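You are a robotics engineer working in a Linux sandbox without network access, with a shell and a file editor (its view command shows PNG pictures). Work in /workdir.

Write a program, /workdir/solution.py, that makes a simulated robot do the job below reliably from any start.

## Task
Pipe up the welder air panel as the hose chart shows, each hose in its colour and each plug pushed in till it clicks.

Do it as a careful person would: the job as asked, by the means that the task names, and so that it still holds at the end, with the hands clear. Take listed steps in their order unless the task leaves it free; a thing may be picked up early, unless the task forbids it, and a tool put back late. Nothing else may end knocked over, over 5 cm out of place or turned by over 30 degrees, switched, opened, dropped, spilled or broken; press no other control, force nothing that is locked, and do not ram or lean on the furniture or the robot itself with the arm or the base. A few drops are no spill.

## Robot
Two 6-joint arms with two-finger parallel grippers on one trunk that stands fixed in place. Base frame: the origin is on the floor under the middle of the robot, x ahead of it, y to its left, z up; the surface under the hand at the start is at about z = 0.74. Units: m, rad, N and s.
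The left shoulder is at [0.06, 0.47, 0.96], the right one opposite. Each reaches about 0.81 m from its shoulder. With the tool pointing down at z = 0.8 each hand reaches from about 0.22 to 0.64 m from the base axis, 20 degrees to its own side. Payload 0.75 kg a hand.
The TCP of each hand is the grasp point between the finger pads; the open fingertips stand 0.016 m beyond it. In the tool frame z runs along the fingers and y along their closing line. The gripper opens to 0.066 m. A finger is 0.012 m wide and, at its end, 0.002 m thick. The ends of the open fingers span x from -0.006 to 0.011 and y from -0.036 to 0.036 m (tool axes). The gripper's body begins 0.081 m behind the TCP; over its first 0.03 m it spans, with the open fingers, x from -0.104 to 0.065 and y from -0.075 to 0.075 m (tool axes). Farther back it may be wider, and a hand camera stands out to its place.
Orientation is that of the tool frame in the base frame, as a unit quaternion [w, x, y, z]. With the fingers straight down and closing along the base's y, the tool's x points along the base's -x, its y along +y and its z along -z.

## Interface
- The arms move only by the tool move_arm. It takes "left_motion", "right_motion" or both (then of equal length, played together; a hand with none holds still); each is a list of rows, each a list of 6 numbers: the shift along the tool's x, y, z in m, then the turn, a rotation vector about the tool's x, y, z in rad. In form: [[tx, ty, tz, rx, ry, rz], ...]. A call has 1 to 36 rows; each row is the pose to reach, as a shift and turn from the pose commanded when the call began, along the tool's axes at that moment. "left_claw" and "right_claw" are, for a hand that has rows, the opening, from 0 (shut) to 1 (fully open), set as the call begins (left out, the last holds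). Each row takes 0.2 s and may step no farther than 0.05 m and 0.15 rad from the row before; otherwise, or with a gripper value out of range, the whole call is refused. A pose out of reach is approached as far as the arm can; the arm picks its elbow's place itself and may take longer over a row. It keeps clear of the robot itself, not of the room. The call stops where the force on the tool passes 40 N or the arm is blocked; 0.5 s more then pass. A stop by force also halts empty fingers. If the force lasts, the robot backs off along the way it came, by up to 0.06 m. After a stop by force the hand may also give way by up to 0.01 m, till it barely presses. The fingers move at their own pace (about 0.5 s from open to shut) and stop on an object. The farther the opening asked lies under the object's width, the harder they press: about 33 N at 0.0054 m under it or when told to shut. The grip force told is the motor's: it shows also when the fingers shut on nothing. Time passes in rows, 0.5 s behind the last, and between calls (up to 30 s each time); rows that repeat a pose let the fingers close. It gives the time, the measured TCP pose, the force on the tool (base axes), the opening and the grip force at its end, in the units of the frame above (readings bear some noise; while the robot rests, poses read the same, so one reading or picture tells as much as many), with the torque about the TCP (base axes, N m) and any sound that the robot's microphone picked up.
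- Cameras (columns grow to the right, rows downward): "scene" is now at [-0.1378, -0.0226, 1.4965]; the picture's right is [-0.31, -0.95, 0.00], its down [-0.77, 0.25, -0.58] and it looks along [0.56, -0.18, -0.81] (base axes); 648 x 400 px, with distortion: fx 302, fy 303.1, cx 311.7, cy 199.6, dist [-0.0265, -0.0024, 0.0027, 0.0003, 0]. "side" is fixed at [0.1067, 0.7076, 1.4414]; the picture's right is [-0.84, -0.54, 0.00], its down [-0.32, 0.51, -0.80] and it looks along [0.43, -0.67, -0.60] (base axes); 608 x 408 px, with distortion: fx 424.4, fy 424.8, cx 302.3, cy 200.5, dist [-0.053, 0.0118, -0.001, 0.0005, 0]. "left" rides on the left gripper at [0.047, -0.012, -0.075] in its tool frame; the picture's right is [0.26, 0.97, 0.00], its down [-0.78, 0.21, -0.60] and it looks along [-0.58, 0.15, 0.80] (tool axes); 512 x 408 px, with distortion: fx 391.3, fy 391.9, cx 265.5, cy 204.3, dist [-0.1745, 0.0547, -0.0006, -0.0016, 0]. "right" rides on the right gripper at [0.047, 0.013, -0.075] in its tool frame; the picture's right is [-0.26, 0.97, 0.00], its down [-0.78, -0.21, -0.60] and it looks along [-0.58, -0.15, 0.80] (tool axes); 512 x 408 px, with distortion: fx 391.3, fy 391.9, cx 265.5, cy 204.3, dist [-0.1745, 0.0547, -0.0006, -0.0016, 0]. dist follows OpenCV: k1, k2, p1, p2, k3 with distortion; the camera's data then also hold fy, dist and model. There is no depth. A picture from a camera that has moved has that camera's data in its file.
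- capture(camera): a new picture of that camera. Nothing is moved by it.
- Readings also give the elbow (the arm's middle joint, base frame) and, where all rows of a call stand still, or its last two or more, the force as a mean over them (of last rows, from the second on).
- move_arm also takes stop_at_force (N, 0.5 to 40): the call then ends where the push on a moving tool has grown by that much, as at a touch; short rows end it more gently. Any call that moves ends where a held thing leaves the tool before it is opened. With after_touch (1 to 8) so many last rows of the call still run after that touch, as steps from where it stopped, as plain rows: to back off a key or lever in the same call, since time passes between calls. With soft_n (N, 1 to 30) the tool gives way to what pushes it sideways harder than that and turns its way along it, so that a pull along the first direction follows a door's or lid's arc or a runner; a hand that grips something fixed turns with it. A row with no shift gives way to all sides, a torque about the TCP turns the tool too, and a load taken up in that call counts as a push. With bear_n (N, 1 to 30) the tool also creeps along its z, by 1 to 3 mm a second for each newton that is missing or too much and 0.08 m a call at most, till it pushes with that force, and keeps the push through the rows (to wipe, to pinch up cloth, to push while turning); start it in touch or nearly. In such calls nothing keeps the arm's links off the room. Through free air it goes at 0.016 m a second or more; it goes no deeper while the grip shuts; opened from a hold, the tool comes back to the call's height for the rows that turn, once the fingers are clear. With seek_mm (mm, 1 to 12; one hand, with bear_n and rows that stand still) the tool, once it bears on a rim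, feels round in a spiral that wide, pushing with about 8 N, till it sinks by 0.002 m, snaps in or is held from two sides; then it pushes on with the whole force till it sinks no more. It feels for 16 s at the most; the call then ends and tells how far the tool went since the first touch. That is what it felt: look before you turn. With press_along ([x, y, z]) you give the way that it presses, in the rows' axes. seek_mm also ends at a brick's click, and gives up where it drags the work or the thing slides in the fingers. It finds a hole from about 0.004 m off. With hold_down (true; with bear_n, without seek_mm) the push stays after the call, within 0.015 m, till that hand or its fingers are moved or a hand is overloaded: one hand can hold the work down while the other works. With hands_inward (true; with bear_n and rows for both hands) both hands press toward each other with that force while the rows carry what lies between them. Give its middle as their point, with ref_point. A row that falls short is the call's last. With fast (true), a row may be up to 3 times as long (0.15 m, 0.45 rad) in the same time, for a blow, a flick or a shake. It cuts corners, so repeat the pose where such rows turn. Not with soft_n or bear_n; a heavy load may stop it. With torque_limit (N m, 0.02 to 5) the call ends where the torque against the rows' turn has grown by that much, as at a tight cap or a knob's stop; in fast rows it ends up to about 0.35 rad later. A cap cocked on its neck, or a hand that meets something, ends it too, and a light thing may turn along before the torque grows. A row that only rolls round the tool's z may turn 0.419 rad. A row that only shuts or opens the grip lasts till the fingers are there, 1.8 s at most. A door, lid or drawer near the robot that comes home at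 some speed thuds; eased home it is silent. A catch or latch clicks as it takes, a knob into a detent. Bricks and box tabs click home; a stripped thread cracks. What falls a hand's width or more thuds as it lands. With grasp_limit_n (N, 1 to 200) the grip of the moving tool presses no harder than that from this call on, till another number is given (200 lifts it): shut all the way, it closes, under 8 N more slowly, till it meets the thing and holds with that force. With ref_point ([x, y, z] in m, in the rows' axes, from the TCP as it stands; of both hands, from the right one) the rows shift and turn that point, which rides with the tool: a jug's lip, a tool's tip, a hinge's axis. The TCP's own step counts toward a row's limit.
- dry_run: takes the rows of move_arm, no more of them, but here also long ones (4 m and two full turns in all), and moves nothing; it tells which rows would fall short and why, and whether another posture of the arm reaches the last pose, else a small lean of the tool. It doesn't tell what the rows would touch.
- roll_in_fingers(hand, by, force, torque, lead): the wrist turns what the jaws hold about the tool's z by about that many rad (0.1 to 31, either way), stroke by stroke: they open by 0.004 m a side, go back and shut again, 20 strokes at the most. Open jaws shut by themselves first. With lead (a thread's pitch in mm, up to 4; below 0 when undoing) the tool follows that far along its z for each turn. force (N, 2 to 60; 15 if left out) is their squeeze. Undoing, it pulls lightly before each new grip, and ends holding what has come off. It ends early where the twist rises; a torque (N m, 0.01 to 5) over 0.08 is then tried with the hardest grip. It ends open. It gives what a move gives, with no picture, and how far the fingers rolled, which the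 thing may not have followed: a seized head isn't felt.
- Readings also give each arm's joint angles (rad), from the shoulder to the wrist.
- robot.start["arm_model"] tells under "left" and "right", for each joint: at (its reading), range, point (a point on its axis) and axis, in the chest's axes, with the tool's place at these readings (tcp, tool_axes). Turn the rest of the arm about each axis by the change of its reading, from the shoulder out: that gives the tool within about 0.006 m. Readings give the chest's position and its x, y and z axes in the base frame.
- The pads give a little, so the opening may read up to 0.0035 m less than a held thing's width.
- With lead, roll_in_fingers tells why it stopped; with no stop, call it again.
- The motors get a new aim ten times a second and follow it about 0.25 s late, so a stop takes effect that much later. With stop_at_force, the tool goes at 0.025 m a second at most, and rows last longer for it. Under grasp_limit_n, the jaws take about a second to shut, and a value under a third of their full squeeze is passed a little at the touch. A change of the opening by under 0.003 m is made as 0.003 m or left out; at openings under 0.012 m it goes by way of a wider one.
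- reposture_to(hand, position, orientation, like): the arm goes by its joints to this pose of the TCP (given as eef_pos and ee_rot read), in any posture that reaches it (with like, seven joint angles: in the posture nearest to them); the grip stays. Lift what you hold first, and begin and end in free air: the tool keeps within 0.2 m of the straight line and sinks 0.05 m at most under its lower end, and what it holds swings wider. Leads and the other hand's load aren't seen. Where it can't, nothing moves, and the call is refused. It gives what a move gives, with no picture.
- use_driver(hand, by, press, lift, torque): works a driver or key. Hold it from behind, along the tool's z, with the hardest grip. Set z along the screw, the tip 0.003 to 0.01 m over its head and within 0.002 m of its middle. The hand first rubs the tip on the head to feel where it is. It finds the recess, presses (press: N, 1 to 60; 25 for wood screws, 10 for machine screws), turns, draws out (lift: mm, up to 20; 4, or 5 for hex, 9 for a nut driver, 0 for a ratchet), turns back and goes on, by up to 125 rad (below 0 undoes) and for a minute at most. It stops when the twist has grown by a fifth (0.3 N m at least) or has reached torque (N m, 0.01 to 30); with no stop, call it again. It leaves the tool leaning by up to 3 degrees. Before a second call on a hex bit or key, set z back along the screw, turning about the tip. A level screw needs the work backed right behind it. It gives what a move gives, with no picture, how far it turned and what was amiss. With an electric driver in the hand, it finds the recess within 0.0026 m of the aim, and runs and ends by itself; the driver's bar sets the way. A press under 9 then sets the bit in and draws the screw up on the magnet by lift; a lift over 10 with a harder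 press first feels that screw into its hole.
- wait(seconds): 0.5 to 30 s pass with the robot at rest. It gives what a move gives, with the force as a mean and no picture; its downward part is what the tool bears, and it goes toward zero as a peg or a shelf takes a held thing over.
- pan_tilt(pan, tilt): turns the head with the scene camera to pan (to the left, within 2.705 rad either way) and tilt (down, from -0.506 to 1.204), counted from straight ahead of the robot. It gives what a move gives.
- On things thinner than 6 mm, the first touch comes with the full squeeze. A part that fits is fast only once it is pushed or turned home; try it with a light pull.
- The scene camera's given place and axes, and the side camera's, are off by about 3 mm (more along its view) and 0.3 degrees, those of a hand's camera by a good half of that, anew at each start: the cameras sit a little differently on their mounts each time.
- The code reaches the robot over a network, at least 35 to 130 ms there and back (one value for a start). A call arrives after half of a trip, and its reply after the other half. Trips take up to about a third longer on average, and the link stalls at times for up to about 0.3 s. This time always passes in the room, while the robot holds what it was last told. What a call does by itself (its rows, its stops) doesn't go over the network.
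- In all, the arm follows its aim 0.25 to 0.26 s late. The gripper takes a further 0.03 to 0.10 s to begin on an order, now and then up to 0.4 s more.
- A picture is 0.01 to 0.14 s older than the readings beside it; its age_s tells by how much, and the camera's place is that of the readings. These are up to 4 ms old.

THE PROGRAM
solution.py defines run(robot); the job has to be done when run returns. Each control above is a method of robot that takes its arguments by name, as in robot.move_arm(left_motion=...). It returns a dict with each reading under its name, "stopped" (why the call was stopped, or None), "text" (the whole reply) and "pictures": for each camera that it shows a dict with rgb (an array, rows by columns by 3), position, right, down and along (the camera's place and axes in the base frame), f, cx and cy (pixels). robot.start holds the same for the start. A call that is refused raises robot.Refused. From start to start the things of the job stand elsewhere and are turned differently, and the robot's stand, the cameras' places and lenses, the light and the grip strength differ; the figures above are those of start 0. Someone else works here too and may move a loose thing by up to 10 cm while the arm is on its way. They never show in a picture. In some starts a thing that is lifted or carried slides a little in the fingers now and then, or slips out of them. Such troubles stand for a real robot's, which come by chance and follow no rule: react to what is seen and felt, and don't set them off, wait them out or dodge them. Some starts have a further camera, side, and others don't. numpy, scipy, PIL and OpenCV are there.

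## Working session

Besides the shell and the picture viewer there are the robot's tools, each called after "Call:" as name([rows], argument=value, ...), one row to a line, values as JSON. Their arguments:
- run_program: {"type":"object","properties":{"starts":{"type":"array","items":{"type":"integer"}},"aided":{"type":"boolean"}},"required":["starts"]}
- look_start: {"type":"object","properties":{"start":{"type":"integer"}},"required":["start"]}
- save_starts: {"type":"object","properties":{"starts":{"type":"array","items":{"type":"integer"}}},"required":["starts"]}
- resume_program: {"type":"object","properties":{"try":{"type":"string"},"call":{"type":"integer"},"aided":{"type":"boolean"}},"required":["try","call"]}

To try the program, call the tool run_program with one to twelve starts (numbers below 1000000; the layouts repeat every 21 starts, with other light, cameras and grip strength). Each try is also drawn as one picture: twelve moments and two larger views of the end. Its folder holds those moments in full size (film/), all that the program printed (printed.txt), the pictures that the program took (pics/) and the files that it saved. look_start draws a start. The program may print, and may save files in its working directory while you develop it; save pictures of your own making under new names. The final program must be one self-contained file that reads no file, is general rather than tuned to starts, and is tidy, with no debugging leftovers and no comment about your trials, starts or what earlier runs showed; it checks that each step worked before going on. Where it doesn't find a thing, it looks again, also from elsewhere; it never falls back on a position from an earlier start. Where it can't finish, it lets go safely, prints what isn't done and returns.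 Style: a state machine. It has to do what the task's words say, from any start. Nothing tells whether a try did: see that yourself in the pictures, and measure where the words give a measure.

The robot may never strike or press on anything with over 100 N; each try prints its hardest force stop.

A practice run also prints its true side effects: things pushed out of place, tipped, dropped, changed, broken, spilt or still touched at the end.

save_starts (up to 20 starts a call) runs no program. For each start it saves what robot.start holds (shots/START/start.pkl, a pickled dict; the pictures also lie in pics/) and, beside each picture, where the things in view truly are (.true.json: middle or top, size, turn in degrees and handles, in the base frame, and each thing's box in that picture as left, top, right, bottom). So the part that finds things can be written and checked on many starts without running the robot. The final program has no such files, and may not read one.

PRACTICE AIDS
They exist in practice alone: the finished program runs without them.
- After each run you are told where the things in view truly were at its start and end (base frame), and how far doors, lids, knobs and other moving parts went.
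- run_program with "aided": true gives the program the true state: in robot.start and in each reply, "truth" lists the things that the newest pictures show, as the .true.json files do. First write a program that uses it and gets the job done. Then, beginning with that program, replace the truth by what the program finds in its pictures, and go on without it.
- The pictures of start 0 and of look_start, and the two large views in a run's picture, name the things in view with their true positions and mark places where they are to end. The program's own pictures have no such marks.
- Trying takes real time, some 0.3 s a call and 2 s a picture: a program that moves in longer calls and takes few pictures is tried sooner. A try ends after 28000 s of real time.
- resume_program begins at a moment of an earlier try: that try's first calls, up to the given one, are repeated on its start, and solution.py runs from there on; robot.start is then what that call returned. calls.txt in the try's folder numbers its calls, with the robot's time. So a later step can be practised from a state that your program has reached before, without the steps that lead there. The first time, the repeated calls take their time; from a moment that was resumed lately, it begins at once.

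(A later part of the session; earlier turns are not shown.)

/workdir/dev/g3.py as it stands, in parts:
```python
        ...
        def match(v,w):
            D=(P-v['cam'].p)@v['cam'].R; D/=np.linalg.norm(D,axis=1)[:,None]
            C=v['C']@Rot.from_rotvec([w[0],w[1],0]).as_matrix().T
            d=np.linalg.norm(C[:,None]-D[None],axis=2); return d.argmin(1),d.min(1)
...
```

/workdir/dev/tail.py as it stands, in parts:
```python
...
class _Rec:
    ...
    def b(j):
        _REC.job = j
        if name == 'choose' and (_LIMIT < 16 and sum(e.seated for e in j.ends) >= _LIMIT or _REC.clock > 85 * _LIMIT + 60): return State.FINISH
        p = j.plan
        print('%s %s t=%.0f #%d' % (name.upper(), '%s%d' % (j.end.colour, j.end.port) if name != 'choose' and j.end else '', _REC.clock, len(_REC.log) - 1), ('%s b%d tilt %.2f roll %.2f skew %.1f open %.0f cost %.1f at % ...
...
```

```bash
cd /workdir; cat src/b_plug.py
```

```text
# ---------------------------------------------------------------- the plugs

def probe_table():
    """Points on and beside a plug as (along, lean, spread, sideways, part).

    A point lies at along + lean * c + spread * |c| on the axis, c being the cotangent of the
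    angle between the axis and the line of sight.
    """
    rows = []
    for side in (-6, -3, 0, 3, 6):
        height = np.sqrt(64 - side ** 2)
        rows += [(-17.5 * (1 - f), height * f, -height * (1 - f), side, 0) for f in (0.1, 0.37, 0.63, 0.9)]
        rows += [(along, height, 0, side, 1) for along in (2, 5.5, 9)]
    for sign in (-1, 1):
        rows += [(along, 0, 0, 10 * sign, 2) for along in (-16, -11, -6, -1)]
        rows += [(along, 0, -3, 7.3 * sign, 3) for along in (-20.5, -24)]
        rows += [(along, 0, -3, 1.2 * sign, 4) for along in (-22, -26, -30)]
    rows = np.array(rows)
    return rows[:, :4].T * MM, rows[:, 4] == np.arange(5)[:, None]


PROBES, PROBE_PARTS = probe_table()

# A plug's radius along its axis, its rims as (along, radius, way out, kind, degrees between points),
# and the stations at which its flanks are sought.
PROFILE = MM * np.array([[-34, -26.1, -26, -18.1, -18, -17, 11.5, 12, 12.1, 20, 22, 25, 27, 28],
                         [3, 3, 3.6, 5, 7, 8, 8, 7.6, 2.8, 2.8, 3.2, 3.1, 2.2, 0]])
RIMS = ((0, 8, 1, "seam", 9), (-17.4, 7.7, -1, "coloured", 10), (11.8, 7.8, 1, "steel", 12),
        (-18, 5.05, 1, "crease", 18), (-26, 3.5, 1, "crease", 24))
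FLANKS = np.array([-30, -27.5, -24.5, -22, -19.5, -15, -12.5, -10, -7.5, -5, -2.5, 2, 4.5, 7, 9.5, 15, 22.5])


def plug_score(view, colour, seams, axes):
    """For each pose, how well the picture shows a plug there: 1 is a perfect match."""
    sight = unit(seams - view.eye)
    cosine = np.clip((sight * axes).sum(-1, keepdims=True), -0.95, 0.95)
    cot = cosine / np.sqrt(1 - cosine ** 2)
    along = PROBES[0] + PROBES[1] * cot + PROBES[2] * np.abs(cot)
    sideways = unit(np.cross(sight, axes))
    pixels = view.project(seams[:, None] + along[..., None] * axes[:, None] + PROBES[3][:, None] * sideways[:, None])
    seen = view.visible(pixels).astype(np.float32)
    values = sample(view.colour(colour), pixels)
    if colour == "black":
        sleeve = np.maximum(np.median(values[:, PROBE_PARTS[0]], axis=1, keepdims=True), 0.68)
        values = np.clip((values - sleeve + 0.22) / 0.18, 0, 1)
    unseen = np.array([0.4, 0.6, 0.2, 0.2, 0.7], np.float32)
    share = ((values * seen) @ PROBE_PARTS.T + ((1 - seen) @ PROBE_PARTS.T) * unseen) / PROBE_PARTS.sum(1)
    return share @ [1.0, -0.6, -0.6, -0.25, 0.3] - 0.3


def climb(view, colour, build, values, spans, rounds=4):
    """Searches the parameters of build(values) -> (seams, axes) for the best plug_score."""
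    draws = np.random.default_rng(0).uniform(-1, 1, (rounds, 300, len(values)))
    draws[:, 0] = 0
    for k in range(rounds):
        trials = values + draws[k] * spans * 0.55 ** k
        scores = plug_score(view, colour, *build(trials))
        values = trials[scores.argmax()]
    seams, axes = build(values[None])
    return Plug(colour, seams[0], axes[0], scores.max())


def pierces(starts, ways, sign):
    """Whether rays in a plug's own axes meet its body, ahead of their starts (sign 1) or behind (-1)."""
    steps = sign * np.arange(1, 50) * MM
    points = starts[:, None] + steps[:, None] * ways[:, None]
    radii = np.interp(points[..., 0], *PROFILE, left=0, right=0)
    return (np.hypot(points[..., 1], points[..., 2]) < radii - 0.15 * MM).any(1)


def outline(plug, eye):
    """The edges of a plug that the eye sees.

    Gives points in the plug's own axes, the way across the edge at each, and whether its colour ends there.
    """
    eye = (eye - plug.seam) @ upright(plug.axis)
    forward, near = np.array([1.0, 0, 0]), unit(eye * [0, 1, 1])
    sideways = np.cross(forward, near)
    rows = []
    for along, radius, way, kind, step in RIMS:
        angles = np.radians(np.arange(-180, 180, step))[:, None]
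        radial = np.cos(angles) * near + np.sin(angles) * sideways
        points = MM * (along * forward + radius * radial)
        across = unit(np.cross(np.cross(forward, radial), points - eye))
        across *= way * np.sign(across[:, :1])
        rows += [(point, out, kind) for point, out in zip(points, across) if abs(out[0]) > 0.15]
    for along in FLANKS * MM:
        radius = np.interp(along, *PROFILE)
        cosine = min(radius / np.hypot(*eye[1:]), 1)
        for sign in (-1, 1):
            out = cosine * near + sign * np.sqrt(1 - cosine ** 2) * sideways
            rows.append((along * forward + radius * out, out, "coloured" if along < 0 else "steel"))
    ball = (TIP - 3 * MM) * forward
    ahead = unit(np.cross(sideways, ball - eye))
    for angle in np.radians(np.arange(-75, 76, 15)):
        out = np.cos(angle) * ahead * np.sign(ahead[0]) + np.sin(angle) * sideways
        rows.append((ball + 3 * MM * out, out, "steel"))
    points, across, kinds = (np.array(column) for column in zip(*rows))
    beside = points + 0.5 * MM * across * np.isin(kinds, ("coloured", "steel"))[:, None]
    sight = unit(points - eye)
    free = ~pierces(beside, sight, 1) | np.isin(kinds, ("seam", "crease"))
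    kept = free & ~pierces(beside, sight, -1)
    return points[kept], across[kept], np.isin(kinds[kept], ("coloured", "seam"))


def fit_plug(view, plug, axes, middle, slack, reaches=(2.5, 1.8, 1.2, 0.8)):
    """Fits a plug's outline to the picture's edges; its score tells the share of them that is found.

    The plug is expected at middle, pointing along the first of axes; slack tells how far off it may
    be along the three axes and in its turn about the second and third.
    """
    def build(values):
        return Plug(plug.colour, middle + axes @ values[:3], axes @ heading(values[4], values[3]))

    local = axes.T @ plug.axis
    values = np.append(axes.T @ (plug.seam - middle), [np.arcsin(local[2]), np.arctan2(local[1], local[0])])
    pixel = np.linalg.norm(plug.seam - view.eye) / view.focal[0]
    for reach in reaches:
        now = build(values)
        body, across, coloured = outline(now, view.eye)
        frame = pose(upright(now.axis), now.seam)
        starts = view.project(place(frame, body))
        normals = unit(view.project(place(frame, body + MM * across)) - starts)
        span = reach * MM / pixel + 1
        steps = np.arange(-span - 2, span + 2.01, 0.5)
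        pixels = starts[:, None] + steps[:, None] * normals[:, None]
        rgb = ndimage.gaussian_filter1d(sample(view.smooth, pixels), 1.4, axis=1, order=1)
        strength = np.linalg.norm(rgb, axis=2)
        share = sample(view.colour(plug.colour), pixels)
        drop = np.clip(np.roll(share, 4, 1) - np.roll(share, -4, 1), 0, 0.5) * 2
        strength[coloured] *= (0.1 + drop)[coloured]
        best = (strength * np.exp(-0.5 * (steps / span) ** 2))[:, 4:-4].argmax(1) + 4
        rows = np.arange(len(body))
        peak = strength[rows[:, None], best[:, None] + np.arange(-2, 3)] ** 2
        offsets = steps[best] + 0.5 * (peak @ np.arange(-2, 3)) / (peak.sum(1) + 1e-12)
        seen = view.visible(starts) & view.visible(starts + 3 * normals)
        weights = seen * np.minimum(strength[rows, best] / np.where(coloured, 0.02, 0.012), 1)

        def misses(trial):
            moved = build(trial)
            spin = turn(np.cross(now.axis, moved.axis)) @ frame[:3, :3]
            return ((view.project(moved.seam + body @ spin.T) - starts) * normals).sum(1) - offsets

        slopes, first = jacobian(misses, values), values
        for _ in range(6):
            miss = slopes @ (values - first) - offsets
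            trust = weights / (1 + (miss / (0.5 + 0.2 * reach * MM / pixel)) ** 2) ** 2
            pull = 1 / np.array(slack) ** 2 / (1 + (values / slack / 2) ** 2)
            values = values - np.linalg.solve((slopes.T * trust) @ slopes + np.diag(pull),
                                              slopes.T @ (trust * miss) + pull * values)
    plug = build(values)
    plug.score = np.sum(np.sqrt(weights) / (1 + (miss / (0.8 + 0.15 * MM / pixel)) ** 4)) / max(seen.sum(), 30)
    return plug


def fit_held(view, expected):
    """The plug between the fingers, in tool axes; expected is about where it should be."""
    guess, axes = expected.moved(view.tool), view.tool[:3, :3] @ expected.axes()
    starts = [guess]
    for pitch in np.radians(np.arange(-27, 28, 9)):
        def build(trials):
            return guess.seam + trials @ axes.T, np.tile(axes @ heading(0, pitch), (len(trials), 1))

        starts.append(climb(view, expected.colour, build, np.zeros(3), [10 * MM, 3 * MM, 6 * MM]))
    for _ in range(3):
        fits = [fit_plug(view, start, axes, guess.seam, [5 * MM, 1.5 * MM, 3 * MM, 0.15, 0.02]) for start in starts]
        best = max(fits, key=lambda plug: plug.score - 0.15 * np.linalg.norm(plug.axis - guess.axis))
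        if best.score > 0.76:
            break
        sight = unit(best.seam - view.eye)
        starts = [best] + [Plug(best.colour, best.seam + depth * MM * sight, turn(pitch * axes[:, 1]) @ best.axis)
                           for depth in (-8, -3, 3, 8) for pitch in (-0.1, 0, 0.1)]
    return best.moved(np.linalg.inv(view.tool))


def sleeve_spots(view, colour, panel):
    """Points over the bench that are well inside a patch of this colour, as the middle of a sleeve is."""
    inside = cv2.morphologyEx((view.colour(colour) > 0.5).astype(np.uint8), cv2.MORPH_CLOSE, np.ones((3, 3), np.uint8))
    depth = cv2.distanceTransform(inside, cv2.DIST_L2, 5) * view.open
    grid = np.mgrid[-0.42:-0.005:4 * MM, -0.76:0.76:4 * MM, -PORT_HEIGHT:0].reshape(3, -1).T
    spots = place(panel.frame, grid + PLUG_RADIUS * UP)
    distances = np.linalg.norm(spots - view.eye, axis=1)
    thickness = sample(depth, view.project(spots)) * distances / view.focal[0]
    return spots[(thickness > 3.5 * MM) & (distances < 0.6)]


def fit_lying(view, plug):
    """Fits a plug that is expected to lie on the bench about here; its score is for edges and colours together."""
    middle = np.append(plug.seam[:2], REST_Z)
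    plug = fit_plug(view, plug, upright(unit(plug.axis * [1, 1, 0])), middle, [0.02, 0.02, 1.5 * MM, 0.06, 0.3])
    plug.score = 0.65 * plug.score + 0.35 * plug_score(view, plug.colour, plug.seam[None], plug.axis[None])[0]
    return plug


def refit(view, plug):
    """The best fit close to a guess."""
    shifts = MM * np.array([(0, 0, 0), (-4, 0, 0), (4, 0, 0), (0, -3, 0), (0, 3, 0), (-3, 0, 4), (3, 0, 4)])
    fits = [fit_lying(view, plug.moved(pose(position=shift))) for shift in shifts @ upright(plug.axis).T]
    return max(fits, key=lambda fit: fit.score)


def guess_plugs(view, colour, panel):
    """Rough poses of plugs on the bench, from the patches of their colour."""
    spots, yaws = sleeve_spots(view, colour, panel), np.radians(np.arange(0, 360, 15))
    if len(spots) == 0:
        return
    scores = np.array([plug_score(view, colour, spots - SLEEVE_END / 2 * axis, axis[None]) for axis in heading(yaws)])
    for _ in range(14):
        way, best = np.unravel_index(scores.argmax(), scores.shape)
        if scores[way, best] < 0.15:
            return
        ground, ray = spots[best], unit(spots[best] - view.eye)
        scores[np.ix_(np.cos(yaws - yaws[way]) > 0, np.linalg.norm(spots - ground, axis=1) < 13 * MM)] = 0

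        def build(trials):
            axes = heading(trials[:, 3], trials[:, 4])
            middles = ground + np.outer(trials[:, 2] / ray[2], ray) + trials[:, :2] @ np.eye(3)[:2]
            return middles - SLEEVE_END / 2 * axes, axes

        for spans in ([4 * MM, 4 * MM, 0, 0.25, 0], [4 * MM, 4 * MM, 9 * MM, 0.25, 0.2]):
            yield climb(view, colour, build, np.array([0, 0, 0, yaws[way], 0]), spans)


def distinct(plugs, likeness):
    """The plugs, best first, without those that lie in the place of a better one and point at least this much alike."""
    kept = []
    for plug in sorted(plugs, key=lambda plug: -plug.score):
        if all(np.linalg.norm(plug.at(-9 * MM) - other.at(-9 * MM)) > 13 * MM or plug.axis @ other.axis < likeness
               for other in kept):
            kept.append(plug)
    return kept


def find_plugs(view, colour, panel, hints=()):
    """The loose plugs of this colour that the picture shows, the surest first; hints are where some were before.

    A plug counts for more, the better a hose is seen to run from its boot.
    """
    plugs = [fit_lying(view, guess) for guess in guess_plugs(view, colour, panel) if guess.score > 0.25]
    plugs += [refit(view, hint) for hint in hints if view.visible(view.project(hint.seam))]
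    plugs = distinct([plug for plug in plugs if plug.score > 0.42], 0.5)
    plugs = [refit(view, plug) if plug.score < 0.72 else plug for plug in plugs]
    for plug in plugs:
        strand = trace_hose(view, plug, 0.048)
        plug.score += np.clip(np.mean((strand[:, 4] - 0.45) * view.visible(view.project(strand[:, :3]))) / 2, -0.1, 0.08)
    return [plug for plug in distinct(plugs, -1) if plug.score > (0.6 if colour == "black" else 0.55)
            and panel.local(np.array([plug.at(TIP), plug.at(-0.04)]))[:, 0].max() < 14 * MM]


def find_in_port(view, colour, panel, port):
    """The plug of this colour that sticks in a port, however deep, or None."""
    home, axes = panel.seated(colour, port), panel.frame[:3, :3]
    if not view.visible(view.project(home.seam)):
        return None

    def build(trials):
        return home.seam + trials @ axes.T, np.tile(home.axis, (len(trials), 1))

    guess = climb(view, colour, build, np.array([-4 * MM, 0, 0]), [9 * MM, 4 * MM, 2 * MM])
    plug = max((fit_plug(view, start, axes, home.seam, [0.01, 3 * MM, 1.5 * MM, 0.03, 0.03]) for start in (guess, home)),
               key=lambda fit: fit.score)
    depth, sideways, rise = (plug.seam - home.seam) @ axes
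    plausible = -SEATED_DEPTH < depth < 4 * MM and np.hypot(sideways, rise) < 3.5 * MM
    tinted = colour == "black" or plug_score(view, colour, plug.seam[None], plug.axis[None])[0] > 0.25
    return plug if plausible and tinted and plug.score > 0.5 else None


def trace_hose(view, plug, length):
    """Follows the hose this far from a plug's boot, over the bench or sagging from a port.

    Gives a row for each step: the point, the heading toward the plug, and how well the hose shows there.
    """
    shade, bends = view.colour(plug.colour) * view.open, np.linspace(-0.36, 0.36, 9)
    start = plug.at(BOOT_END)
    rise, reach = (start[2] - TABLE_Z - HOSE_RADIUS, 0.22) if start[2] > TABLE_Z + 0.03 else (5 * MM, 0.04)
    paths, scores = np.array([[[*start, np.arctan2(plug.axis[1], plug.axis[0]), 1]]]), np.zeros(1)
    for along in np.arange(1, length / HOSE_STEP + 0.5) * HOSE_STEP:
        yaws = (paths[:, -1, 3, None] + bends).ravel()
        points = np.repeat(paths[:, -1, :3], len(bends), axis=0) - HOSE_STEP * heading(yaws)
        points[:, 2] = TABLE_Z + HOSE_RADIUS + rise * max(1 - (along / reach) ** 2, 0)
        offsets = np.array([0, 1.5, -1.5, 6.5, -6.5])[:, None, None] * MM * heading(yaws + np.pi / 2)
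        pixels = view.project(points + offsets)
        shades = sample(shade, pixels)
        ridge = shades[:3].mean(0) - 0.4 * shades[3:].sum(0)
        trials = (scores[:, None] - 2 * bends ** 2).ravel() + np.where(view.visible(pixels[0]), ridge, 0.15)
        order = np.argsort(-trials)
        cells = np.round(np.column_stack([points[order, :2] / (2 * MM), yaws[order] / 0.15]))
        kept = order[np.sort(np.unique(cells, axis=0, return_index=True)[1])[:300]]
        rows = np.column_stack([points, yaws, ridge])[kept]
        paths, scores = np.concatenate([paths[kept // len(bends)], rows[:, None]], axis=1), trials[kept]
    return paths[0, 1:]



def find_strands(views, panel, centre, heights):
    """Spots around centre at which all pictures that show them have a hose.

    Heights tells, for each colour that is sought, how high over the bench such a hose may be.
    """
    grid = np.mgrid[-0.14:0.06:4 * MM, -0.1:0.1:4 * MM, HOSE_RADIUS:0.075:5 * MM].reshape(3, -1).T
    spots = grid + np.append(centre[:2], TABLE_Z)
    shown, agreed = np.zeros(len(spots), bool), {colour: grid[:, 2] < height for colour, height in heights.items()}
    for view in views:
        pixels = view.project(spots)
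        behind = view.eye + (spots - view.eye) * (view.eye[2] - TABLE_Z) / np.maximum(view.eye[2] - spots[:, 2:], MM)
        seen = view.visible(pixels) & (panel.local(behind)[:, 0] < -8 * MM)
        shown |= seen
        tinted = np.max([view.colour(colour) for colour in COLOURS if colour != "black"], axis=0)
        shadows = ndimage.maximum_filter(tinted, int(14 * MM * view.focal[0] / np.linalg.norm(view.eye - centre)))
        for colour in heights:
            shade = view.colour(colour) - (0.06 + shadows if colour == "black" else 0)
            agreed[colour] &= ~seen | (sample(ndimage.maximum_filter(shade, 3), pixels) > 0.6)
    return spots[shown & (sum(agreed.values()) > 0)]
```

```bash
cd /workdir/runs; awk '/^GRASP red2 t=759/,/^SET_DOWN/' 014_start52/trace.txt | cut -c1-190; awk '/^GRASP red12 t=1173/,/^SET_DOWN/' 014_start53/trace.txt | cut -c1-190;  awk '/^GRASP red12 t=1246/,/^ALIGN/' 014_start53/trace.txt | cut -c1-190; grep -n "^GRASP red2" 014_start52/trace.txt | cut -c1-60;  grep -n "^GRASP red12" 014_start53/trace.txt | cut -c1-60
```

```text
GRASP red2 t=759 #500 l b1 tilt 0.55 roll -0.06 skew 0.0 open 27 cost 2.1 at [-151 336 7]/-45/0 s0.98 land [-55 365 7]/34/0 s0.00 over 0
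    move l [381 354 773] err [-0.8 -0.4 0.4] F [-6 2 5] gap 27.2 q [0.15 0.33 2.46 1.76 0.35 -2.39]
    feel err [0.3 0.2 -0.2] z 766.8 F [-5 2 4]
    feel err [0.4 1.0 -0.2] z 763.4 F [-6 1 5]
    feel err [-0.3 -0.3 0.0] z 761.5 F [-6 1 6]
    feel err [-0.4 -1.2 0.6] z 760.4 F [-6 -0 4]
    feel err [0.1 -0.1 1.8] z 759.9 F [-15 4 13]
    move l [387 346 760] err [1.7 -0.5 3.1] F [1 1 -7] gap 27.2 q [0.17 0.39 2.43 1.85 0.37 -2.46]
    grip gap 14.8 force 33.2
CARRY red2 t=768 #508 
    move l [478 251 809] err [-0.8 0.7 -0.4] F [-7 5 3] gap 14.4 q [0.67 0.48 1.91 -0.92 0.51 1.33]
  #510 look rings [2] held [5.0 2.4 1.9] pitch 0.5 yaw 1.2 s 0.75 tip [-31.9 -1.4 1.6]
carry, red plug for port 3: the plug sits badly in the fingers
RECOVER red2 t=773 #510 
SET_DOWN red2 t=773 #510 
GRASP red12 t=1173 #825 r b1 tilt 0.55 roll -0.06 skew 0.0 open 27 cost 0.8 at [-137 -436 8]/49/1 s0.99 land [-71 -343 8]/-42/0 s0.00 over 0
    move r [407 -444 773] err [-0.1 -0.3 2.8] F [-6 0 4] gap 26.9 q [-0.18 0.36 2.39 1.47 0.51 -2.47]
    feel err [0.6 0.4 -0.4] z 766.5 F [-6 -0 4]
    feel err [0.9 -0.6 0.3] z 763.8 F [-7 1 3]
    feel err [0.6 -1.4 -0.9] z 760.5 F [-5 -0 5]
    feel err [0.4 -0.6 0.2] z 760.0 F [-4 1 3]
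    feel err [-0.4 0.9 0.6] z 758.7 F [-7 -2 8]
    feel err [-0.8 0.3 1.8] z 758.6 F [-9 -2 13]
    move r [414 -436 759] err [2.3 -0.2 4.5] F [3 -1 -6] gap 26.9 q [-0.15 0.41 2.37 1.59 0.50 -2.56]
    grip gap 14.6 force 33.1
CARRY red12 t=1181 #834 
    move r [487 -200 808] err [-0.2 -1.7 1.7] F [-7 -5 3] gap 14.6 q [0.69 0.53 1.79 -0.81 0.55 1.32]
  #836 look rings [12] held [5.5 -0.5 1.2] pitch 1.4 yaw -1.9 s 0.73 tip [-31.7 2.0 2.7]
carry, red plug for port 13: the plug sits badly in the fingers
RECOVER red12 t=1188 #836 
SET_DOWN red12 t=1188 #836 
GRASP red12 t=1246 #864 r b1 tilt 0.55 roll 0.00 skew 0.0 open 27 cost 0.0 at [-132 -440 7]/50/1 s0.99 land [-71 -343 8]/-42/0 s0.00 over 0
    move r [414 -449 772] err [0.6 -0.2 3.2] F [-6 1 4] gap 26.4 q [-0.21 0.38 2.33 1.29 0.57 -2.29]
    feel err [0.2 -0.9 -0.1] z 765.9 F [-7 0 5]
    feel err [0.7 -0.2 -1.3] z 761.3 F [-6 0 4]
    feel err [0.1 0.7 1.2] z 761.7 F [-5 0 4]
    feel err [-0.9 0.1 -0.6] z 758.2 F [-6 1 5]
    feel err [-0.6 -0.9 0.5] z 757.7 F [-12 -1 9]
    feel err [-0.7 -1.7 1.6] z 757.5 F [-18 -5 18]
    move r [420 -443 758] err [2.3 -0.3 3.8] F [2 0 -6] gap 26.4 q [-0.19 0.44 2.30 1.38 0.55 -2.37]
    grip gap 14.6 force 32.3
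CARRY red12 t=1254 #873 
    move r [487 -200 808] err [-0.4 -2.0 -0.6] F [-6 -4 3] gap 14.6 q [0.69 0.54 1.80 -0.83 0.54 1.34]
  #875 look rings [12] held [2.8 -0.6 1.2] pitch 0.1 yaw -1.0 s 0.78 tip [-29.8 2.3 2.6]
ALIGN red12 t=1260 #875 roll 0.00
65:GRASP red2 t=44 #21 l b1 tilt 0.00 roll 0.00 skew 0.0 ope
90:GRASP red2 t=62 #33 l b1 tilt 0.00 roll 0.00 skew 0.0 ope
437:GRASP red2 t=394 #235 l b1 tilt 0.55 roll -0.12 skew 0.0
862:GRASP red2 t=759 #500 l b1 tilt 0.55 roll -0.06 skew 0.0
1018:GRASP red2 t=896 #599 l b1 tilt 0.55 roll -0.06 skew -0
1049:GRASP red2 t=927 #616 l b1 tilt 0.00 roll 0.00 skew 0.0
1081:GRASP red2 t=956 #632 l b1 tilt 0.55 roll 0.12 skew 0.2
1112:GRASP red2 t=978 #648 l b1 tilt 0.65 roll 0.06 skew 0.0
1238:GRASP red2 t=1083 #729 l b1 tilt 0.55 roll 0.12 skew 0.
1279:GRASP red2 t=1113 #752 l b1 tilt 0.65 roll 0.06 skew 0.
72:GRASP red12 t=49 #23 r b1 tilt 0.00 roll 0.00 skew 0.0 op
1271:GRASP red12 t=1060 #740 r b1 tilt 0.55 roll 0.06 skew 0
1397:GRASP red12 t=1173 #825 r b1 tilt 0.55 roll -0.06 skew 
1434:GRASP red12 t=1210 #845 r b1 tilt 0.55 roll 0.06 skew 0
1466:GRASP red12 t=1246 #864 r b1 tilt 0.55 roll 0.00 skew 0
```

```bash
cd /workdir/dev; cat > s1.py <<'E'
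import re,sys,glob,numpy as np
rows=[]
for f in sorted(glob.glob('/workdir/runs/014_start*/trace.txt')):
    n=f.split('start')[1].split('/')[0]; cur=None
    for l in open(f):
        if l.startswith('GRASP'):
            m=re.match(r'GRASP (\w+) t=(\d+) #\d+ (\w) b(\S+) tilt (\S+) roll (\S+) skew (\S+) open (\d+) cost (\S+) at \[(\S+) (\S+) (\S+)\]/(\S+)/(\S+) ',l)
            cur=None
            if 'leash' not in l and float(m.group(12))<20: cur=dict(n=n,name=m.group(1),t=m.group(2),arm=m.group(3),b=int(m.group(4)),tilt=float(m.group(5)),roll=float(m.group(6)),skew=float(m.group(7)),op=int(m.group(8)),first='land' in l,yaw=float(m.group(13)),x=float(m.group(10)),y=float(m.group(11)),feel=[],looks=[],res='')
        elif cur is not None:
            m=re.match(r'\s+feel err \[(.*?)\] z (\S+) F \[(.*?)\]',l)
            if m: cur['feel'].append((float(m.group(2)),[float(x) for x in m.group(3).split()],[float(x) for x in m.group(1).split()]))
            m=re.match(r'\s+move . \[(.*?)\] err \[(.*?)\] F.* q \[(.*?)\]',l)
            if m and 'gap' not in cur: cur['q']=[float(x) for x in m.group(3).split()]; cur['lift']=(float(m.group(2).split()[2]) if cur['feel'] else None)
            m=re.match(r'\s+grip gap (\S+)',l)
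            if m and 'gap' not in cur: cur['gap']=float(m.group(1))
            m=re.search(r'held \[(\S+) (\S+) (\S+)\] pitch (\S+) yaw (\S+) s (\S+)',l)
            if m:
                x,y,z,p=[float(m.group(k)) for k in (1,2,3,4)]; t=cur['tilt']+np.radians(p)
                if not cur['looks']: rows.append(cur)
                cur['looks'].append((-x*np.cos(t)+z*np.sin(t),y,-x*np.sin(t)-z*np.cos(t),p,float(m.group(6))))
            if 'heard: snap' in l: cur['res']='snap'
            if 'sits badly' in l: cur['res']='BAD'
            if l.startswith('CHOOSE'): cur=None
if __name__=='__main__':
  for n in sorted({r['n'] for r in rows}):
    for arm in 'lr':
        for first in (1,0):
            R=[r for r in rows if r['n']==n and r['arm']==arm and r['first']==first]
            print(n,arm,'1st' if first else '2nd',' '.join('%.1f/%.0f%s'%(r['looks'][0][2],r['looks'][0][0],'' if r['res']=='snap' else r['res'][:1] or 'x') for r in R))
E
python s1.py
```

```text
42 l 1st -3.1/7B -0.1/-2 -2.4/-1 -1.2/-4 -0.7/-3
42 l 2nd 0.2/-3 3.9/-3x -8.6/5B -1.6/4
42 r 1st 0.1/-2x -1.5/-3 -0.9/-3
42 r 2nd 0.9/1x -2.2/-5
43 l 1st -5.6/-4B -0.9/-3 -3.2/-2B 0.4/-2
43 l 2nd 0.2/-1 -0.7/-3B 0.6/-2x
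43 r 1st 1.8/-5 -3.1/-3B 2.4/-5 2.8/-5
43 r 2nd 2.2/-0 2.9/0 -2.0/-5x
44 l 1st 1.2/-2 1.1/2
44 l 2nd -0.2/-1 0.5/-2 7.9/-0
44 r 1st 2.0/-4 -0.0/-2x 0.8/-6x 0.1/-3 1.8/-3 2.5/-3
44 r 2nd 2.7/-3 2.9/-3 1.7/-4 3.0/-1 5.1/-3x
45 l 1st -4.9/-3B -5.3/-6B -3.2/-2B -3.8/-2B -2.5/-2 -6.7/7B -3.0/-2
45 l 2nd -0.0/-2
45 r 1st -0.8/-3 -1.3/-2 -2.6/-4 -2.7/-8x
45 r 2nd 0.1/-6 2.6/-1 -1.4/-2 6.2/-2
46 l 1st -1.7/-5x -3.5/-5B 0.2/-2 0.4/-2 1.2/-0x
46 l 2nd -1.0/-5 0.9/0 2.9/-2
46 r 1st -1.3/-5 -3.2/-3B -3.5/-5B
46 r 2nd 3.3/-3 0.1/-1
47 l 1st -0.2/-0 0.7/-4 -1.3/-2x
47 l 2nd 0.0/-4 1.6/-1
47 r 1st 2.3/-5 -1.7/-5x 2.3/-3 0.6/-2 1.4/-6
47 r 2nd 4.4/-19B 0.7/-2 2.5/-2 2.3/-2x 1.8/-0 2.5/-2x 9.3/-5x
48 l 1st 0.9/-4 -3.4/-3B -2.2/-4x
48 l 2nd 1.4/-4 0.6/-1 -5.1/6B 2.6/-4x -0.3/-3
48 r 1st 0.9/-5 -0.3/-1 1.2/-3x 1.6/-1 1.3/-3 1.0/-4
48 r 2nd 1.1/-1x 7.3/-2 1.3/1 2.9/-1
49 l 1st 2.1/-2 0.0/-6 2.8/-3 1.3/-5 1.8/-3
49 l 2nd 2.0/-2 1.9/-2 2.3/-4 1.8/-2
49 r 1st -1.6/-3 0.3/-3 -2.1/-4
49 r 2nd 0.6/-4 1.6/-3 2.1/-3 1.1/-3x
50 l 1st -2.9/-5 1.3/-4 2.1/-2
50 l 2nd 0.8/-3 1.6/5x
50 r 1st -2.5/-4
50 r 2nd -2.4/-0x -0.4/-2x
51 l 1st -3.8/-7B 0.2/-4 -0.1/0
51 l 2nd 0.3/-2 0.0/-1 -1.6/7x
51 r 1st -0.0/-4 -0.3/-1x -3.6/-2B -2.0/-4 -3.5/-2B -2.9/-1 -3.8/-3B -4.0/-0B -5.1/-1B -4.4/-2B
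51 r 2nd -1.6/-2x -0.1/-2 3.6/-3
52 l 1st -0.6/-1 -3.1/-4B -1.8/-2 -4.3/-3B -3.9/-1B -4.1/-3B -3.5/-2B -3.0/-4B -3.5/-1 -3.9/-4B
52 l 2nd 0.2/-0 0.9/-2 0.5/-1
52 r 1st -3.9/-3B -2.8/-2 -1.8/-2 -2.3/-4 -2.4/-5
52 r 2nd -0.4/-2 0.4/1 -1.5/-3 -1.8/1
53 l 1st 1.8/-3 1.4/-3 -0.5/-2 -2.0/-3
53 l 2nd -1.4/2 1.1/0 0.9/-1 -0.4/-0
53 r 1st 0.3/-1x -2.7/-4 -5.6/-6B -3.6/-1B 2.1/-4 -5.2/-5B -4.0/-4B -3.4/-3B -2.5/-2
53 r 2nd 1.0/-1x 1.3/0 -3.9/-5 8.3/-4
```

```bash
cd /workdir/dev; cat > s2.py <<'E'
from s1 import *
X=[];Y=[];T=[]
for r in rows:
    if not r['feel']: continue
    backs=(8,4,1.5,-0.5,-2.5,-4); k=len(r['feel'])-1; c=np.cos(r['tilt'])
    dz=r['feel'][-1][2][2]+backs[k]*c
    lift=r['lift']
    r['dz']=dz; r['F']=r['feel'][-1][1][2]; r['k']=k
    T.append((r['looks'][0][2],r))
T.sort(key=lambda t:t[0])
for rise,r in T[:40]+T[-25:]:
    print('%s %-8s t%4s %s %s b%2d tilt %.2f roll %5.2f op %d x %4.0f yaw %4.0f | rise %4.1f al %4.1f y %4.1f p %4.1f| k%d dz %4.1f Fz %2.0f lift %s gap %.1f q5 %.2f q4 %5.2f %s'%(r['n'],r['name'],r['t'],r['arm'],'1st' if r['first'] else '2nd',r['b'],r['tilt'],r['roll'],r['op'],r['x'],r['yaw'],rise,r['looks'][0][0],r['looks'][0][1],r['looks'][0][3],r['k'],r['dz'],r['F'],r['lift'],r['gap'],r['q'][4],r['q'][3],r['res']))
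E
python s2.py
```

```text
42 black6   t 570 l 2nd b 1 tilt 0.75 roll -0.06 op 32 x  -30 yaw  -30 | rise -8.6 al  4.5 y -0.1 p  0.1| k1 dz  6.6 Fz 12 lift -0.7 gap 14.5 q5 0.45 q4 -0.89 BAD
45 black6   t1024 l 1st b 1 tilt 0.65 roll  0.06 op 21 x -136 yaw    4 | rise -6.7 al  7.1 y  0.8 p -0.7| k2 dz  3.5 Fz 12 lift 2.3 gap 14.4 q5 0.49 q4 -1.56 BAD
53 blue13   t 628 r 1st b 1 tilt 0.55 roll  0.12 op 32 x -145 yaw   25 | rise -5.6 al -5.8 y -0.8 p  0.0| k5 dz -1.7 Fz 20 lift 4.6 gap 14.4 q5 0.41 q4  2.04 BAD
43 blue0    t 164 l 1st b 1 tilt 0.65 roll  0.06 op 32 x -123 yaw  -16 | rise -5.6 al -3.7 y  0.8 p -0.1| k3 dz  1.0 Fz 10 lift 3.5 gap 14.4 q5 0.44 q4 -1.86 BAD
45 blue0    t 315 l 1st b 1 tilt 0.65 roll  0.06 op 32 x  -84 yaw  -15 | rise -5.3 al -5.8 y  1.2 p -0.9| k5 dz -1.3 Fz 10 lift 3.1 gap 14.8 q5 0.43 q4 -1.68 BAD
53 red12    t1060 r 1st b 1 tilt 0.55 roll  0.06 op 32 x -120 yaw   15 | rise -5.2 al -5.1 y -0.6 p  0.9| k4 dz -1.5 Fz 10 lift 4.8 gap 14.4 q5 0.44 q4  1.77 BAD
51 red12    t1370 r 1st b 1 tilt 0.45 roll -0.12 op 26 x -116 yaw   65 | rise -5.1 al -1.0 y -0.7 p  7.9| k3 dz  1.3 Fz 10 lift 3.0 gap 14.2 q5 0.69 q4  1.10 BAD
48 black6   t 496 l 2nd b 1 tilt 0.65 roll -0.06 op 27 x  -25 yaw    8 | rise -5.1 al  5.8 y  1.4 p -1.4| k2 dz  3.0 Fz 11 lift 0.2 gap 14.3 q5 0.85 q4 -0.79 BAD
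45 blue0    t 282 l 1st b 1 tilt 0.65 roll  0.06 op 32 x  -86 yaw  -19 | rise -4.9 al -3.3 y  1.0 p -0.4| k4 dz -0.9 Fz 12 lift 3.1 gap 14.4 q5 0.40 q4 -1.83 BAD
51 red15    t1405 r 1st b 1 tilt 0.65 roll  0.06 op 27 x  -72 yaw   22 | rise -4.4 al -2.4 y -0.9 p -0.8| k3 dz  0.5 Fz 14 lift 2.9 gap 14.5 q5 0.44 q4  1.91 BAD
52 red2     t 759 l 1st b 1 tilt 0.55 roll -0.06 op 27 x -151 yaw  -45 | rise -4.3 al -3.2 y  2.4 p  0.5| k4 dz -0.3 Fz 13 lift 3.1 gap 14.8 q5 0.37 q4  1.85 BAD
52 red2     t 956 l 1st b 1 tilt 0.55 roll  0.12 op 26 x -134 yaw    4 | rise -4.1 al -2.9 y  2.6 p  1.1| k4 dz -0.5 Fz 18 lift 2.8 gap 14.4 q5 0.43 q4 -1.81 BAD
51 red12    t1169 r 1st b-1 tilt 0.75 roll  0.00 op 21 x -135 yaw  -14 | rise -4.0 al -0.5 y -0.7 p  2.3| k3 dz  1.3 Fz 18 lift 3.1 gap 14.2 q5 -0.75 q4  0.23 BAD
53 red12    t1173 r 1st b 1 tilt 0.55 roll -0.06 op 27 x -137 yaw   49 | rise -4.0 al -4.0 y -0.5 p  1.4| k5 dz -1.6 Fz 13 lift 4.5 gap 14.6 q5 0.50 q4  1.59 BAD
52 red2     t 896 l 1st b 1 tilt 0.55 roll -0.06 op 32 x -149 yaw  -44 | rise -3.9 al -1.5 y  2.6 p -0.4| k4 dz -0.4 Fz 20 lift 2.6 gap 14.8 q5 0.43 q4  1.52 BAD
52 green8   t 522 r 1st b 1 tilt 0.65 roll  0.00 op 21 x -136 yaw   -8 | rise -3.9 al -3.3 y -1.6 p -0.9| k4 dz -0.3 Fz 10 lift 3.6 gap 14.4 q5 0.64 q4 -1.24 BAD
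53 blue14   t 788 r 2nd b 1 tilt 0.75 roll  0.06 op 27 x  -25 yaw  -22 | rise -3.9 al -4.9 y -0.9 p  0.1| k5 dz -1.4 Fz 11 lift 4.4 gap 14.4 q5 0.56 q4 -1.78 snap
52 blue3    t1215 l 1st b-1 tilt 0.75 roll  0.00 op 21 x -143 yaw    8 | rise -3.9 al -3.8 y  2.3 p  1.7| k3 dz  0.5 Fz 12 lift 3.1 gap 14.4 q5 -0.78 q4  0.18 BAD
51 red2     t 204 l 1st b 1 tilt 0.65 roll  0.00 op 27 x -124 yaw    1 | rise -3.8 al -7.4 y  0.3 p  1.0| k5 dz -1.4 Fz 10 lift 4.2 gap 14.9 q5 0.47 q4 -1.83 BAD
45 yellow7  t 438 l 1st b 1 tilt 0.65 roll  0.00 op 27 x -139 yaw   -1 | rise -3.8 al -2.3 y  1.1 p -1.4| k5 dz -0.7 Fz 11 lift 2.9 gap 14.4 q5 0.62 q4 -1.12 BAD
51 red12    t 985 r 1st b-1 tilt 0.75 roll -0.06 op 21 x -136 yaw   -2 | rise -3.8 al -2.6 y -0.8 p  1.0| k2 dz  1.6 Fz 11 lift 2.6 gap 14.5 q5 -0.71 q4 -0.06 BAD
53 blue13   t 652 r 1st b 1 tilt 0.55 roll  0.00 op 27 x  -53 yaw   -3 | rise -3.6 al -1.5 y -0.9 p -1.3| k5 dz -1.5 Fz 10 lift 3.9 gap 14.2 q5 0.41 q4 -1.17 BAD
51 green8   t 674 r 1st b 1 tilt 0.65 roll  0.00 op 27 x -134 yaw    2 | rise -3.6 al -2.2 y -1.1 p -0.8| k4 dz -0.1 Fz 15 lift 2.8 gap 14.2 q5 0.49 q4 -1.63 BAD
46 yellow7  t 255 l 1st b 1 tilt 0.65 roll  0.06 op 27 x -157 yaw  -10 | rise -3.5 al -5.1 y  0.5 p -0.7| k5 dz -1.6 Fz 15 lift 3.9 gap 14.7 q5 0.49 q4 -1.80 BAD
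46 blue13   t 713 r 1st b 1 tilt 0.45 roll -0.06 op 32 x -239 yaw   34 | rise -3.5 al -5.1 y -0.6 p -0.3| k5 dz -1.4 Fz 16 lift 1.7 gap 15.0 q5 0.33 q4 -1.21 BAD
51 yellow9  t 774 r 1st b 1 tilt 0.65 roll -0.06 op 32 x  -66 yaw    6 | rise -3.5 al -1.6 y -1.0 p -0.0| k4 dz  0.0 Fz 11 lift 1.3 gap 14.9 q5 0.42 q4 -1.77 BAD
52 red2     t 978 l 1st b 1 tilt 0.65 roll  0.06 op 27 x  -66 yaw    9 | rise -3.5 al -2.2 y  2.5 p -0.9| k4 dz -0.1 Fz 12 lift 1.4 gap 14.8 q5 0.48 q4 -1.50 BAD
52 red2     t1113 l 1st b 1 tilt 0.65 roll  0.06 op 27 x -160 yaw   85 | rise -3.5 al -1.0 y  2.5 p  1.4| k4 dz -0.1 Fz 10 lift 2.2 gap 14.4 q5 1.22 q4 -0.55 snap
48 blue3    t 876 l 1st b-1 tilt 0.75 roll  0.00 op 21 x -136 yaw   -0 | rise -3.4 al -3.2 y  1.1 p  0.0| k4 dz -1.9 Fz 10 lift 3.8 gap 14.3 q5 -0.62 q4  0.29 BAD
53 red12    t1210 r 1st b 1 tilt 0.55 roll  0.06 op 27 x -135 yaw   49 | rise -3.4 al -3.3 y -0.5 p  0.6| k5 dz -1.8 Fz 14 lift 4.2 gap 14.6 q5 0.58 q4  1.29 BAD
46 blue13   t 682 r 1st b 1 tilt 0.55 roll  0.00 op 27 x -141 yaw   -4 | rise -3.2 al -3.1 y -0.4 p -0.5| k4 dz -0.7 Fz 13 lift 2.3 gap 14.7 q5 0.46 q4 -1.32 BAD
43 blue3    t 280 l 1st b 1 tilt 0.65 roll  0.06 op 27 x -123 yaw  -10 | rise -3.2 al -1.9 y  1.7 p -2.9| k4 dz -0.1 Fz 15 lift 1.6 gap 14.8 q5 0.42 q4 -1.80 BAD
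45 yellow7  t 374 l 1st b 1 tilt 0.65 roll  0.00 op 27 x -126 yaw    0 | rise -3.2 al -1.8 y  1.1 p -2.2| k5 dz -1.3 Fz 13 lift 2.4 gap 14.4 q5 0.61 q4 -1.12 BAD
42 red1     t 246 l 1st b-1 tilt 0.85 roll  0.12 op 31 x  -49 yaw  -94 | rise -3.1 al  7.4 y  0.2 p  0.1| k4 dz  0.6 Fz  9 lift -0.1 gap 14.3 q5 -0.55 q4 -1.34 BAD
52 red2     t 394 l 1st b 1 tilt 0.55 roll -0.12 op 27 x -154 yaw  -46 | rise -3.1 al -4.1 y  2.5 p  0.0| k4 dz -0.5 Fz 10 lift 1.4 gap 14.4 q5 0.40 q4  1.69 BAD
43 yellow9  t 605 r 1st b 1 tilt 0.65 roll -0.12 op 27 x -152 yaw   13 | rise -3.1 al -3.3 y  1.8 p  0.3| k4 dz -1.9 Fz 10 lift 3.3 gap 14.4 q5 0.45 q4 -1.83 BAD
52 red2     t1083 l 1st b 1 tilt 0.55 roll  0.12 op 27 x  -65 yaw    9 | rise -3.0 al -3.8 y  2.5 p -0.3| k4 dz -0.5 Fz 16 lift 1.9 gap 14.8 q5 0.51 q4 -1.09 BAD
45 black5   t1272 l 1st b 1 tilt 0.55 roll -0.06 op 27 x  -94 yaw   49 | rise -3.0 al -1.8 y  1.0 p  0.5| k5 dz -1.1 Fz 16 lift 1.2 gap 14.8 q5 0.90 q4 -0.78 snap
50 blue0    t 137 l 1st b 1 tilt 0.55 roll  0.06 op 27 x  -53 yaw  -12 | rise -2.9 al -5.2 y -0.4 p -0.3| k5 dz -1.5 Fz 10 lift 2.7 gap 14.5 q5 0.44 q4 -0.88 snap
51 yellow9  t 806 r 1st b 1 tilt 0.55 roll  0.06 op 32 x  -70 yaw   33 | rise -2.9 al -1.4 y -0.8 p -1.0| k3 dz  1.0 Fz  9 lift 0.7 gap 14.5 q5 0.30 q4  1.43 snap
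47 yellow9  t 764 r 1st b 1 tilt 0.55 roll  0.06 op 32 x  -73 yaw   35 | rise  2.3 al -2.8 y  0.7 p -1.2| k5 dz -2.9 Fz  4 lift None gap 15.0 q5 0.42 q4  1.31 snap
43 yellow9  t 666 r 1st b 1 tilt 0.65 roll  0.00 op 27 x -143 yaw    1 | rise  2.4 al -4.9 y  1.6 p  0.6| k5 dz -1.9 Fz  9 lift None gap 14.8 q5 0.46 q4 -1.63 snap
44 red12    t 696 r 1st b 1 tilt 0.55 roll  0.00 op 21 x -133 yaw  -85 | rise  2.5 al -2.6 y -0.4 p -1.0| k5 dz -2.4 Fz 10 lift 1.0 gap 14.9 q5 0.71 q4 -0.96 snap
47 blue14   t 874 r 2nd b 1 tilt 0.55 roll  0.00 op 27 x -153 yaw  -75 | rise  2.5 al -1.8 y  0.5 p -1.8| k5 dz -3.0 Fz  3 lift None gap 14.6 q5 0.74 q4 -0.87 
47 black6   t 609 r 2nd b 1 tilt 0.55 roll  0.00 op 27 x -132 yaw  -53 | rise  2.5 al -2.2 y  1.1 p -3.8| k5 dz -2.9 Fz  6 lift None gap 14.6 q5 1.33 q4 -0.50 snap
48 black6   t 521 l 2nd b 1 tilt 0.55 roll  0.12 op 32 x -139 yaw  -77 | rise  2.6 al -3.6 y  0.8 p -0.7| k5 dz -1.2 Fz  8 lift None gap 15.0 q5 0.76 q4 -0.09 
45 yellow11 t 908 r 2nd b 1 tilt 0.35 roll  0.00 op 27 x -102 yaw  -55 | rise  2.6 al -0.6 y  1.6 p -0.5| k5 dz -1.7 Fz  6 lift None gap 14.4 q5 1.07 q4 -0.39 snap
44 black6   t 420 r 2nd b 1 tilt 0.45 roll  0.12 op 26 x -106 yaw  -59 | rise  2.7 al -2.7 y  0.0 p -0.7| k5 dz -2.5 Fz  5 lift None gap 14.9 q5 1.04 q4 -0.56 snap
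49 black5   t 411 l 1st b 1 tilt 0.55 roll  0.00 op 27 x  -76 yaw    0 | rise  2.8 al -2.8 y -0.6 p -0.9| k5 dz -2.3 Fz  8 lift None gap 14.7 q5 0.83 q4 -0.63 snap
43 blue13   t 736 r 1st b 1 tilt 0.65 roll -0.06 op 32 x  -41 yaw   -5 | rise  2.8 al -5.2 y  1.8 p  0.6| k5 dz -2.4 Fz  9 lift None gap 14.8 q5 0.41 q4 -1.61 snap
43 yellow11 t 700 r 2nd b 1 tilt 0.45 roll  0.06 op 27 x -106 yaw  -60 | rise  2.9 al  0.2 y  1.6 p -0.4| k5 dz -2.4 Fz  4 lift None gap 14.4 q5 0.95 q4 -0.51 snap
48 red15    t 944 r 2nd b 1 tilt 0.25 roll  0.06 op 27 x -113 yaw  -58 | rise  2.9 al -0.5 y  0.6 p -0.1| k5 dz -2.0 Fz  8 lift None gap 14.5 q5 0.57 q4 -0.44 snap
46 black6   t 431 l 2nd b 1 tilt 0.35 roll  0.06 op 27 x -115 yaw  -62 | rise  2.9 al -2.2 y  0.6 p -2.0| k5 dz -2.4 Fz  4 lift None gap 15.0 q5 0.62 q4  0.05 snap
44 green10  t 514 r 2nd b 1 tilt 0.55 roll  0.00 op 27 x  -66 yaw  -37 | rise  2.9 al -3.1 y -0.1 p -1.2| k5 dz -3.3 Fz  2 lift None gap 14.7 q5 0.88 q4 -0.77 snap
44 blue14   t 650 r 2nd b 1 tilt 0.35 roll  0.06 op 21 x  -50 yaw  -42 | rise  3.0 al -1.1 y -0.4 p -0.2| k5 dz -2.8 Fz  9 lift -0.1 gap 14.9 q5 0.37 q4 -0.60 snap
46 green10  t 554 r 2nd b 1 tilt 0.55 roll -0.06 op 32 x -215 yaw -126 | rise  3.3 al -3.3 y -0.3 p -0.0| k5 dz -2.0 Fz  7 lift None gap 14.7 q5 1.34 q4 -0.02 snap
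51 yellow11 t 946 r 2nd b 1 tilt 0.55 roll  0.00 op 27 x -131 yaw  -88 | rise  3.6 al -2.8 y -1.0 p -1.9| k5 dz -0.7 Fz 16 lift 1.5 gap 14.9 q5 0.90 q4 -0.30 snap
42 blue0    t 453 l 2nd b 1 tilt 0.55 roll  0.00 op 27 x -105 yaw   83 | rise  3.9 al -3.2 y  0.9 p  1.1| k5 dz -1.3 Fz  9 lift None gap 14.9 q5 0.97 q4 -0.40 
47 yellow7  t 444 r 2nd b 1 tilt 0.55 roll  0.06 op 27 x -157 yaw  -71 | rise  4.4 al -19.2 y  2.5 p -3.1| k5 dz -3.2 Fz  3 lift None gap 14.6 q5 1.22 q4 -0.37 BAD
44 red15    t 732 r 2nd b 1 tilt 0.55 roll  0.00 op 27 x -147 yaw  -79 | rise  5.1 al -2.6 y -0.3 p -1.4| k5 dz -2.3 Fz  6 lift None gap 14.7 q5 0.71 q4 -0.77 
45 red15    t1231 r 2nd b 1 tilt 0.35 roll  0.06 op 32 x -133 yaw  -65 | rise  6.2 al -1.7 y  1.7 p -0.3| k5 dz -2.1 Fz  7 lift None gap 14.4 q5 0.72 q4 -0.30 snap
48 yellow11 t 755 r 2nd b 1 tilt 0.45 roll  0.00 op 27 x -130 yaw  -94 | rise  7.3 al -1.6 y  0.2 p -2.2| k5 dz -2.6 Fz 16 lift -0.2 gap 15.0 q5 1.00 q4 -0.14 snap
44 blue0    t 853 l 2nd b 1 tilt 0.45 roll  0.00 op 27 x -123 yaw   82 | rise  7.9 al -0.0 y  0.1 p -1.6| k4 dz -1.2 Fz  9 lift -0.2 gap 14.5 q5 0.85 q4 -0.14 snap
53 red15    t1304 r 2nd b 1 tilt 0.35 roll  0.06 op 27 x -128 yaw  -81 | rise  8.3 al -3.8 y -0.6 p  1.3| k5 dz -2.8 Fz  5 lift None gap 14.9 q5 0.73 q4 -0.20 snap
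47 red15    t1027 r 2nd b 1 tilt 0.35 roll  0.00 op 27 x -125 yaw  -89 | rise  9.3 al -5.1 y  0.4 p  2.3| k5 dz -4.1 Fz  4 lift None gap 15.0 q5 0.72 q4 -0.13 
```

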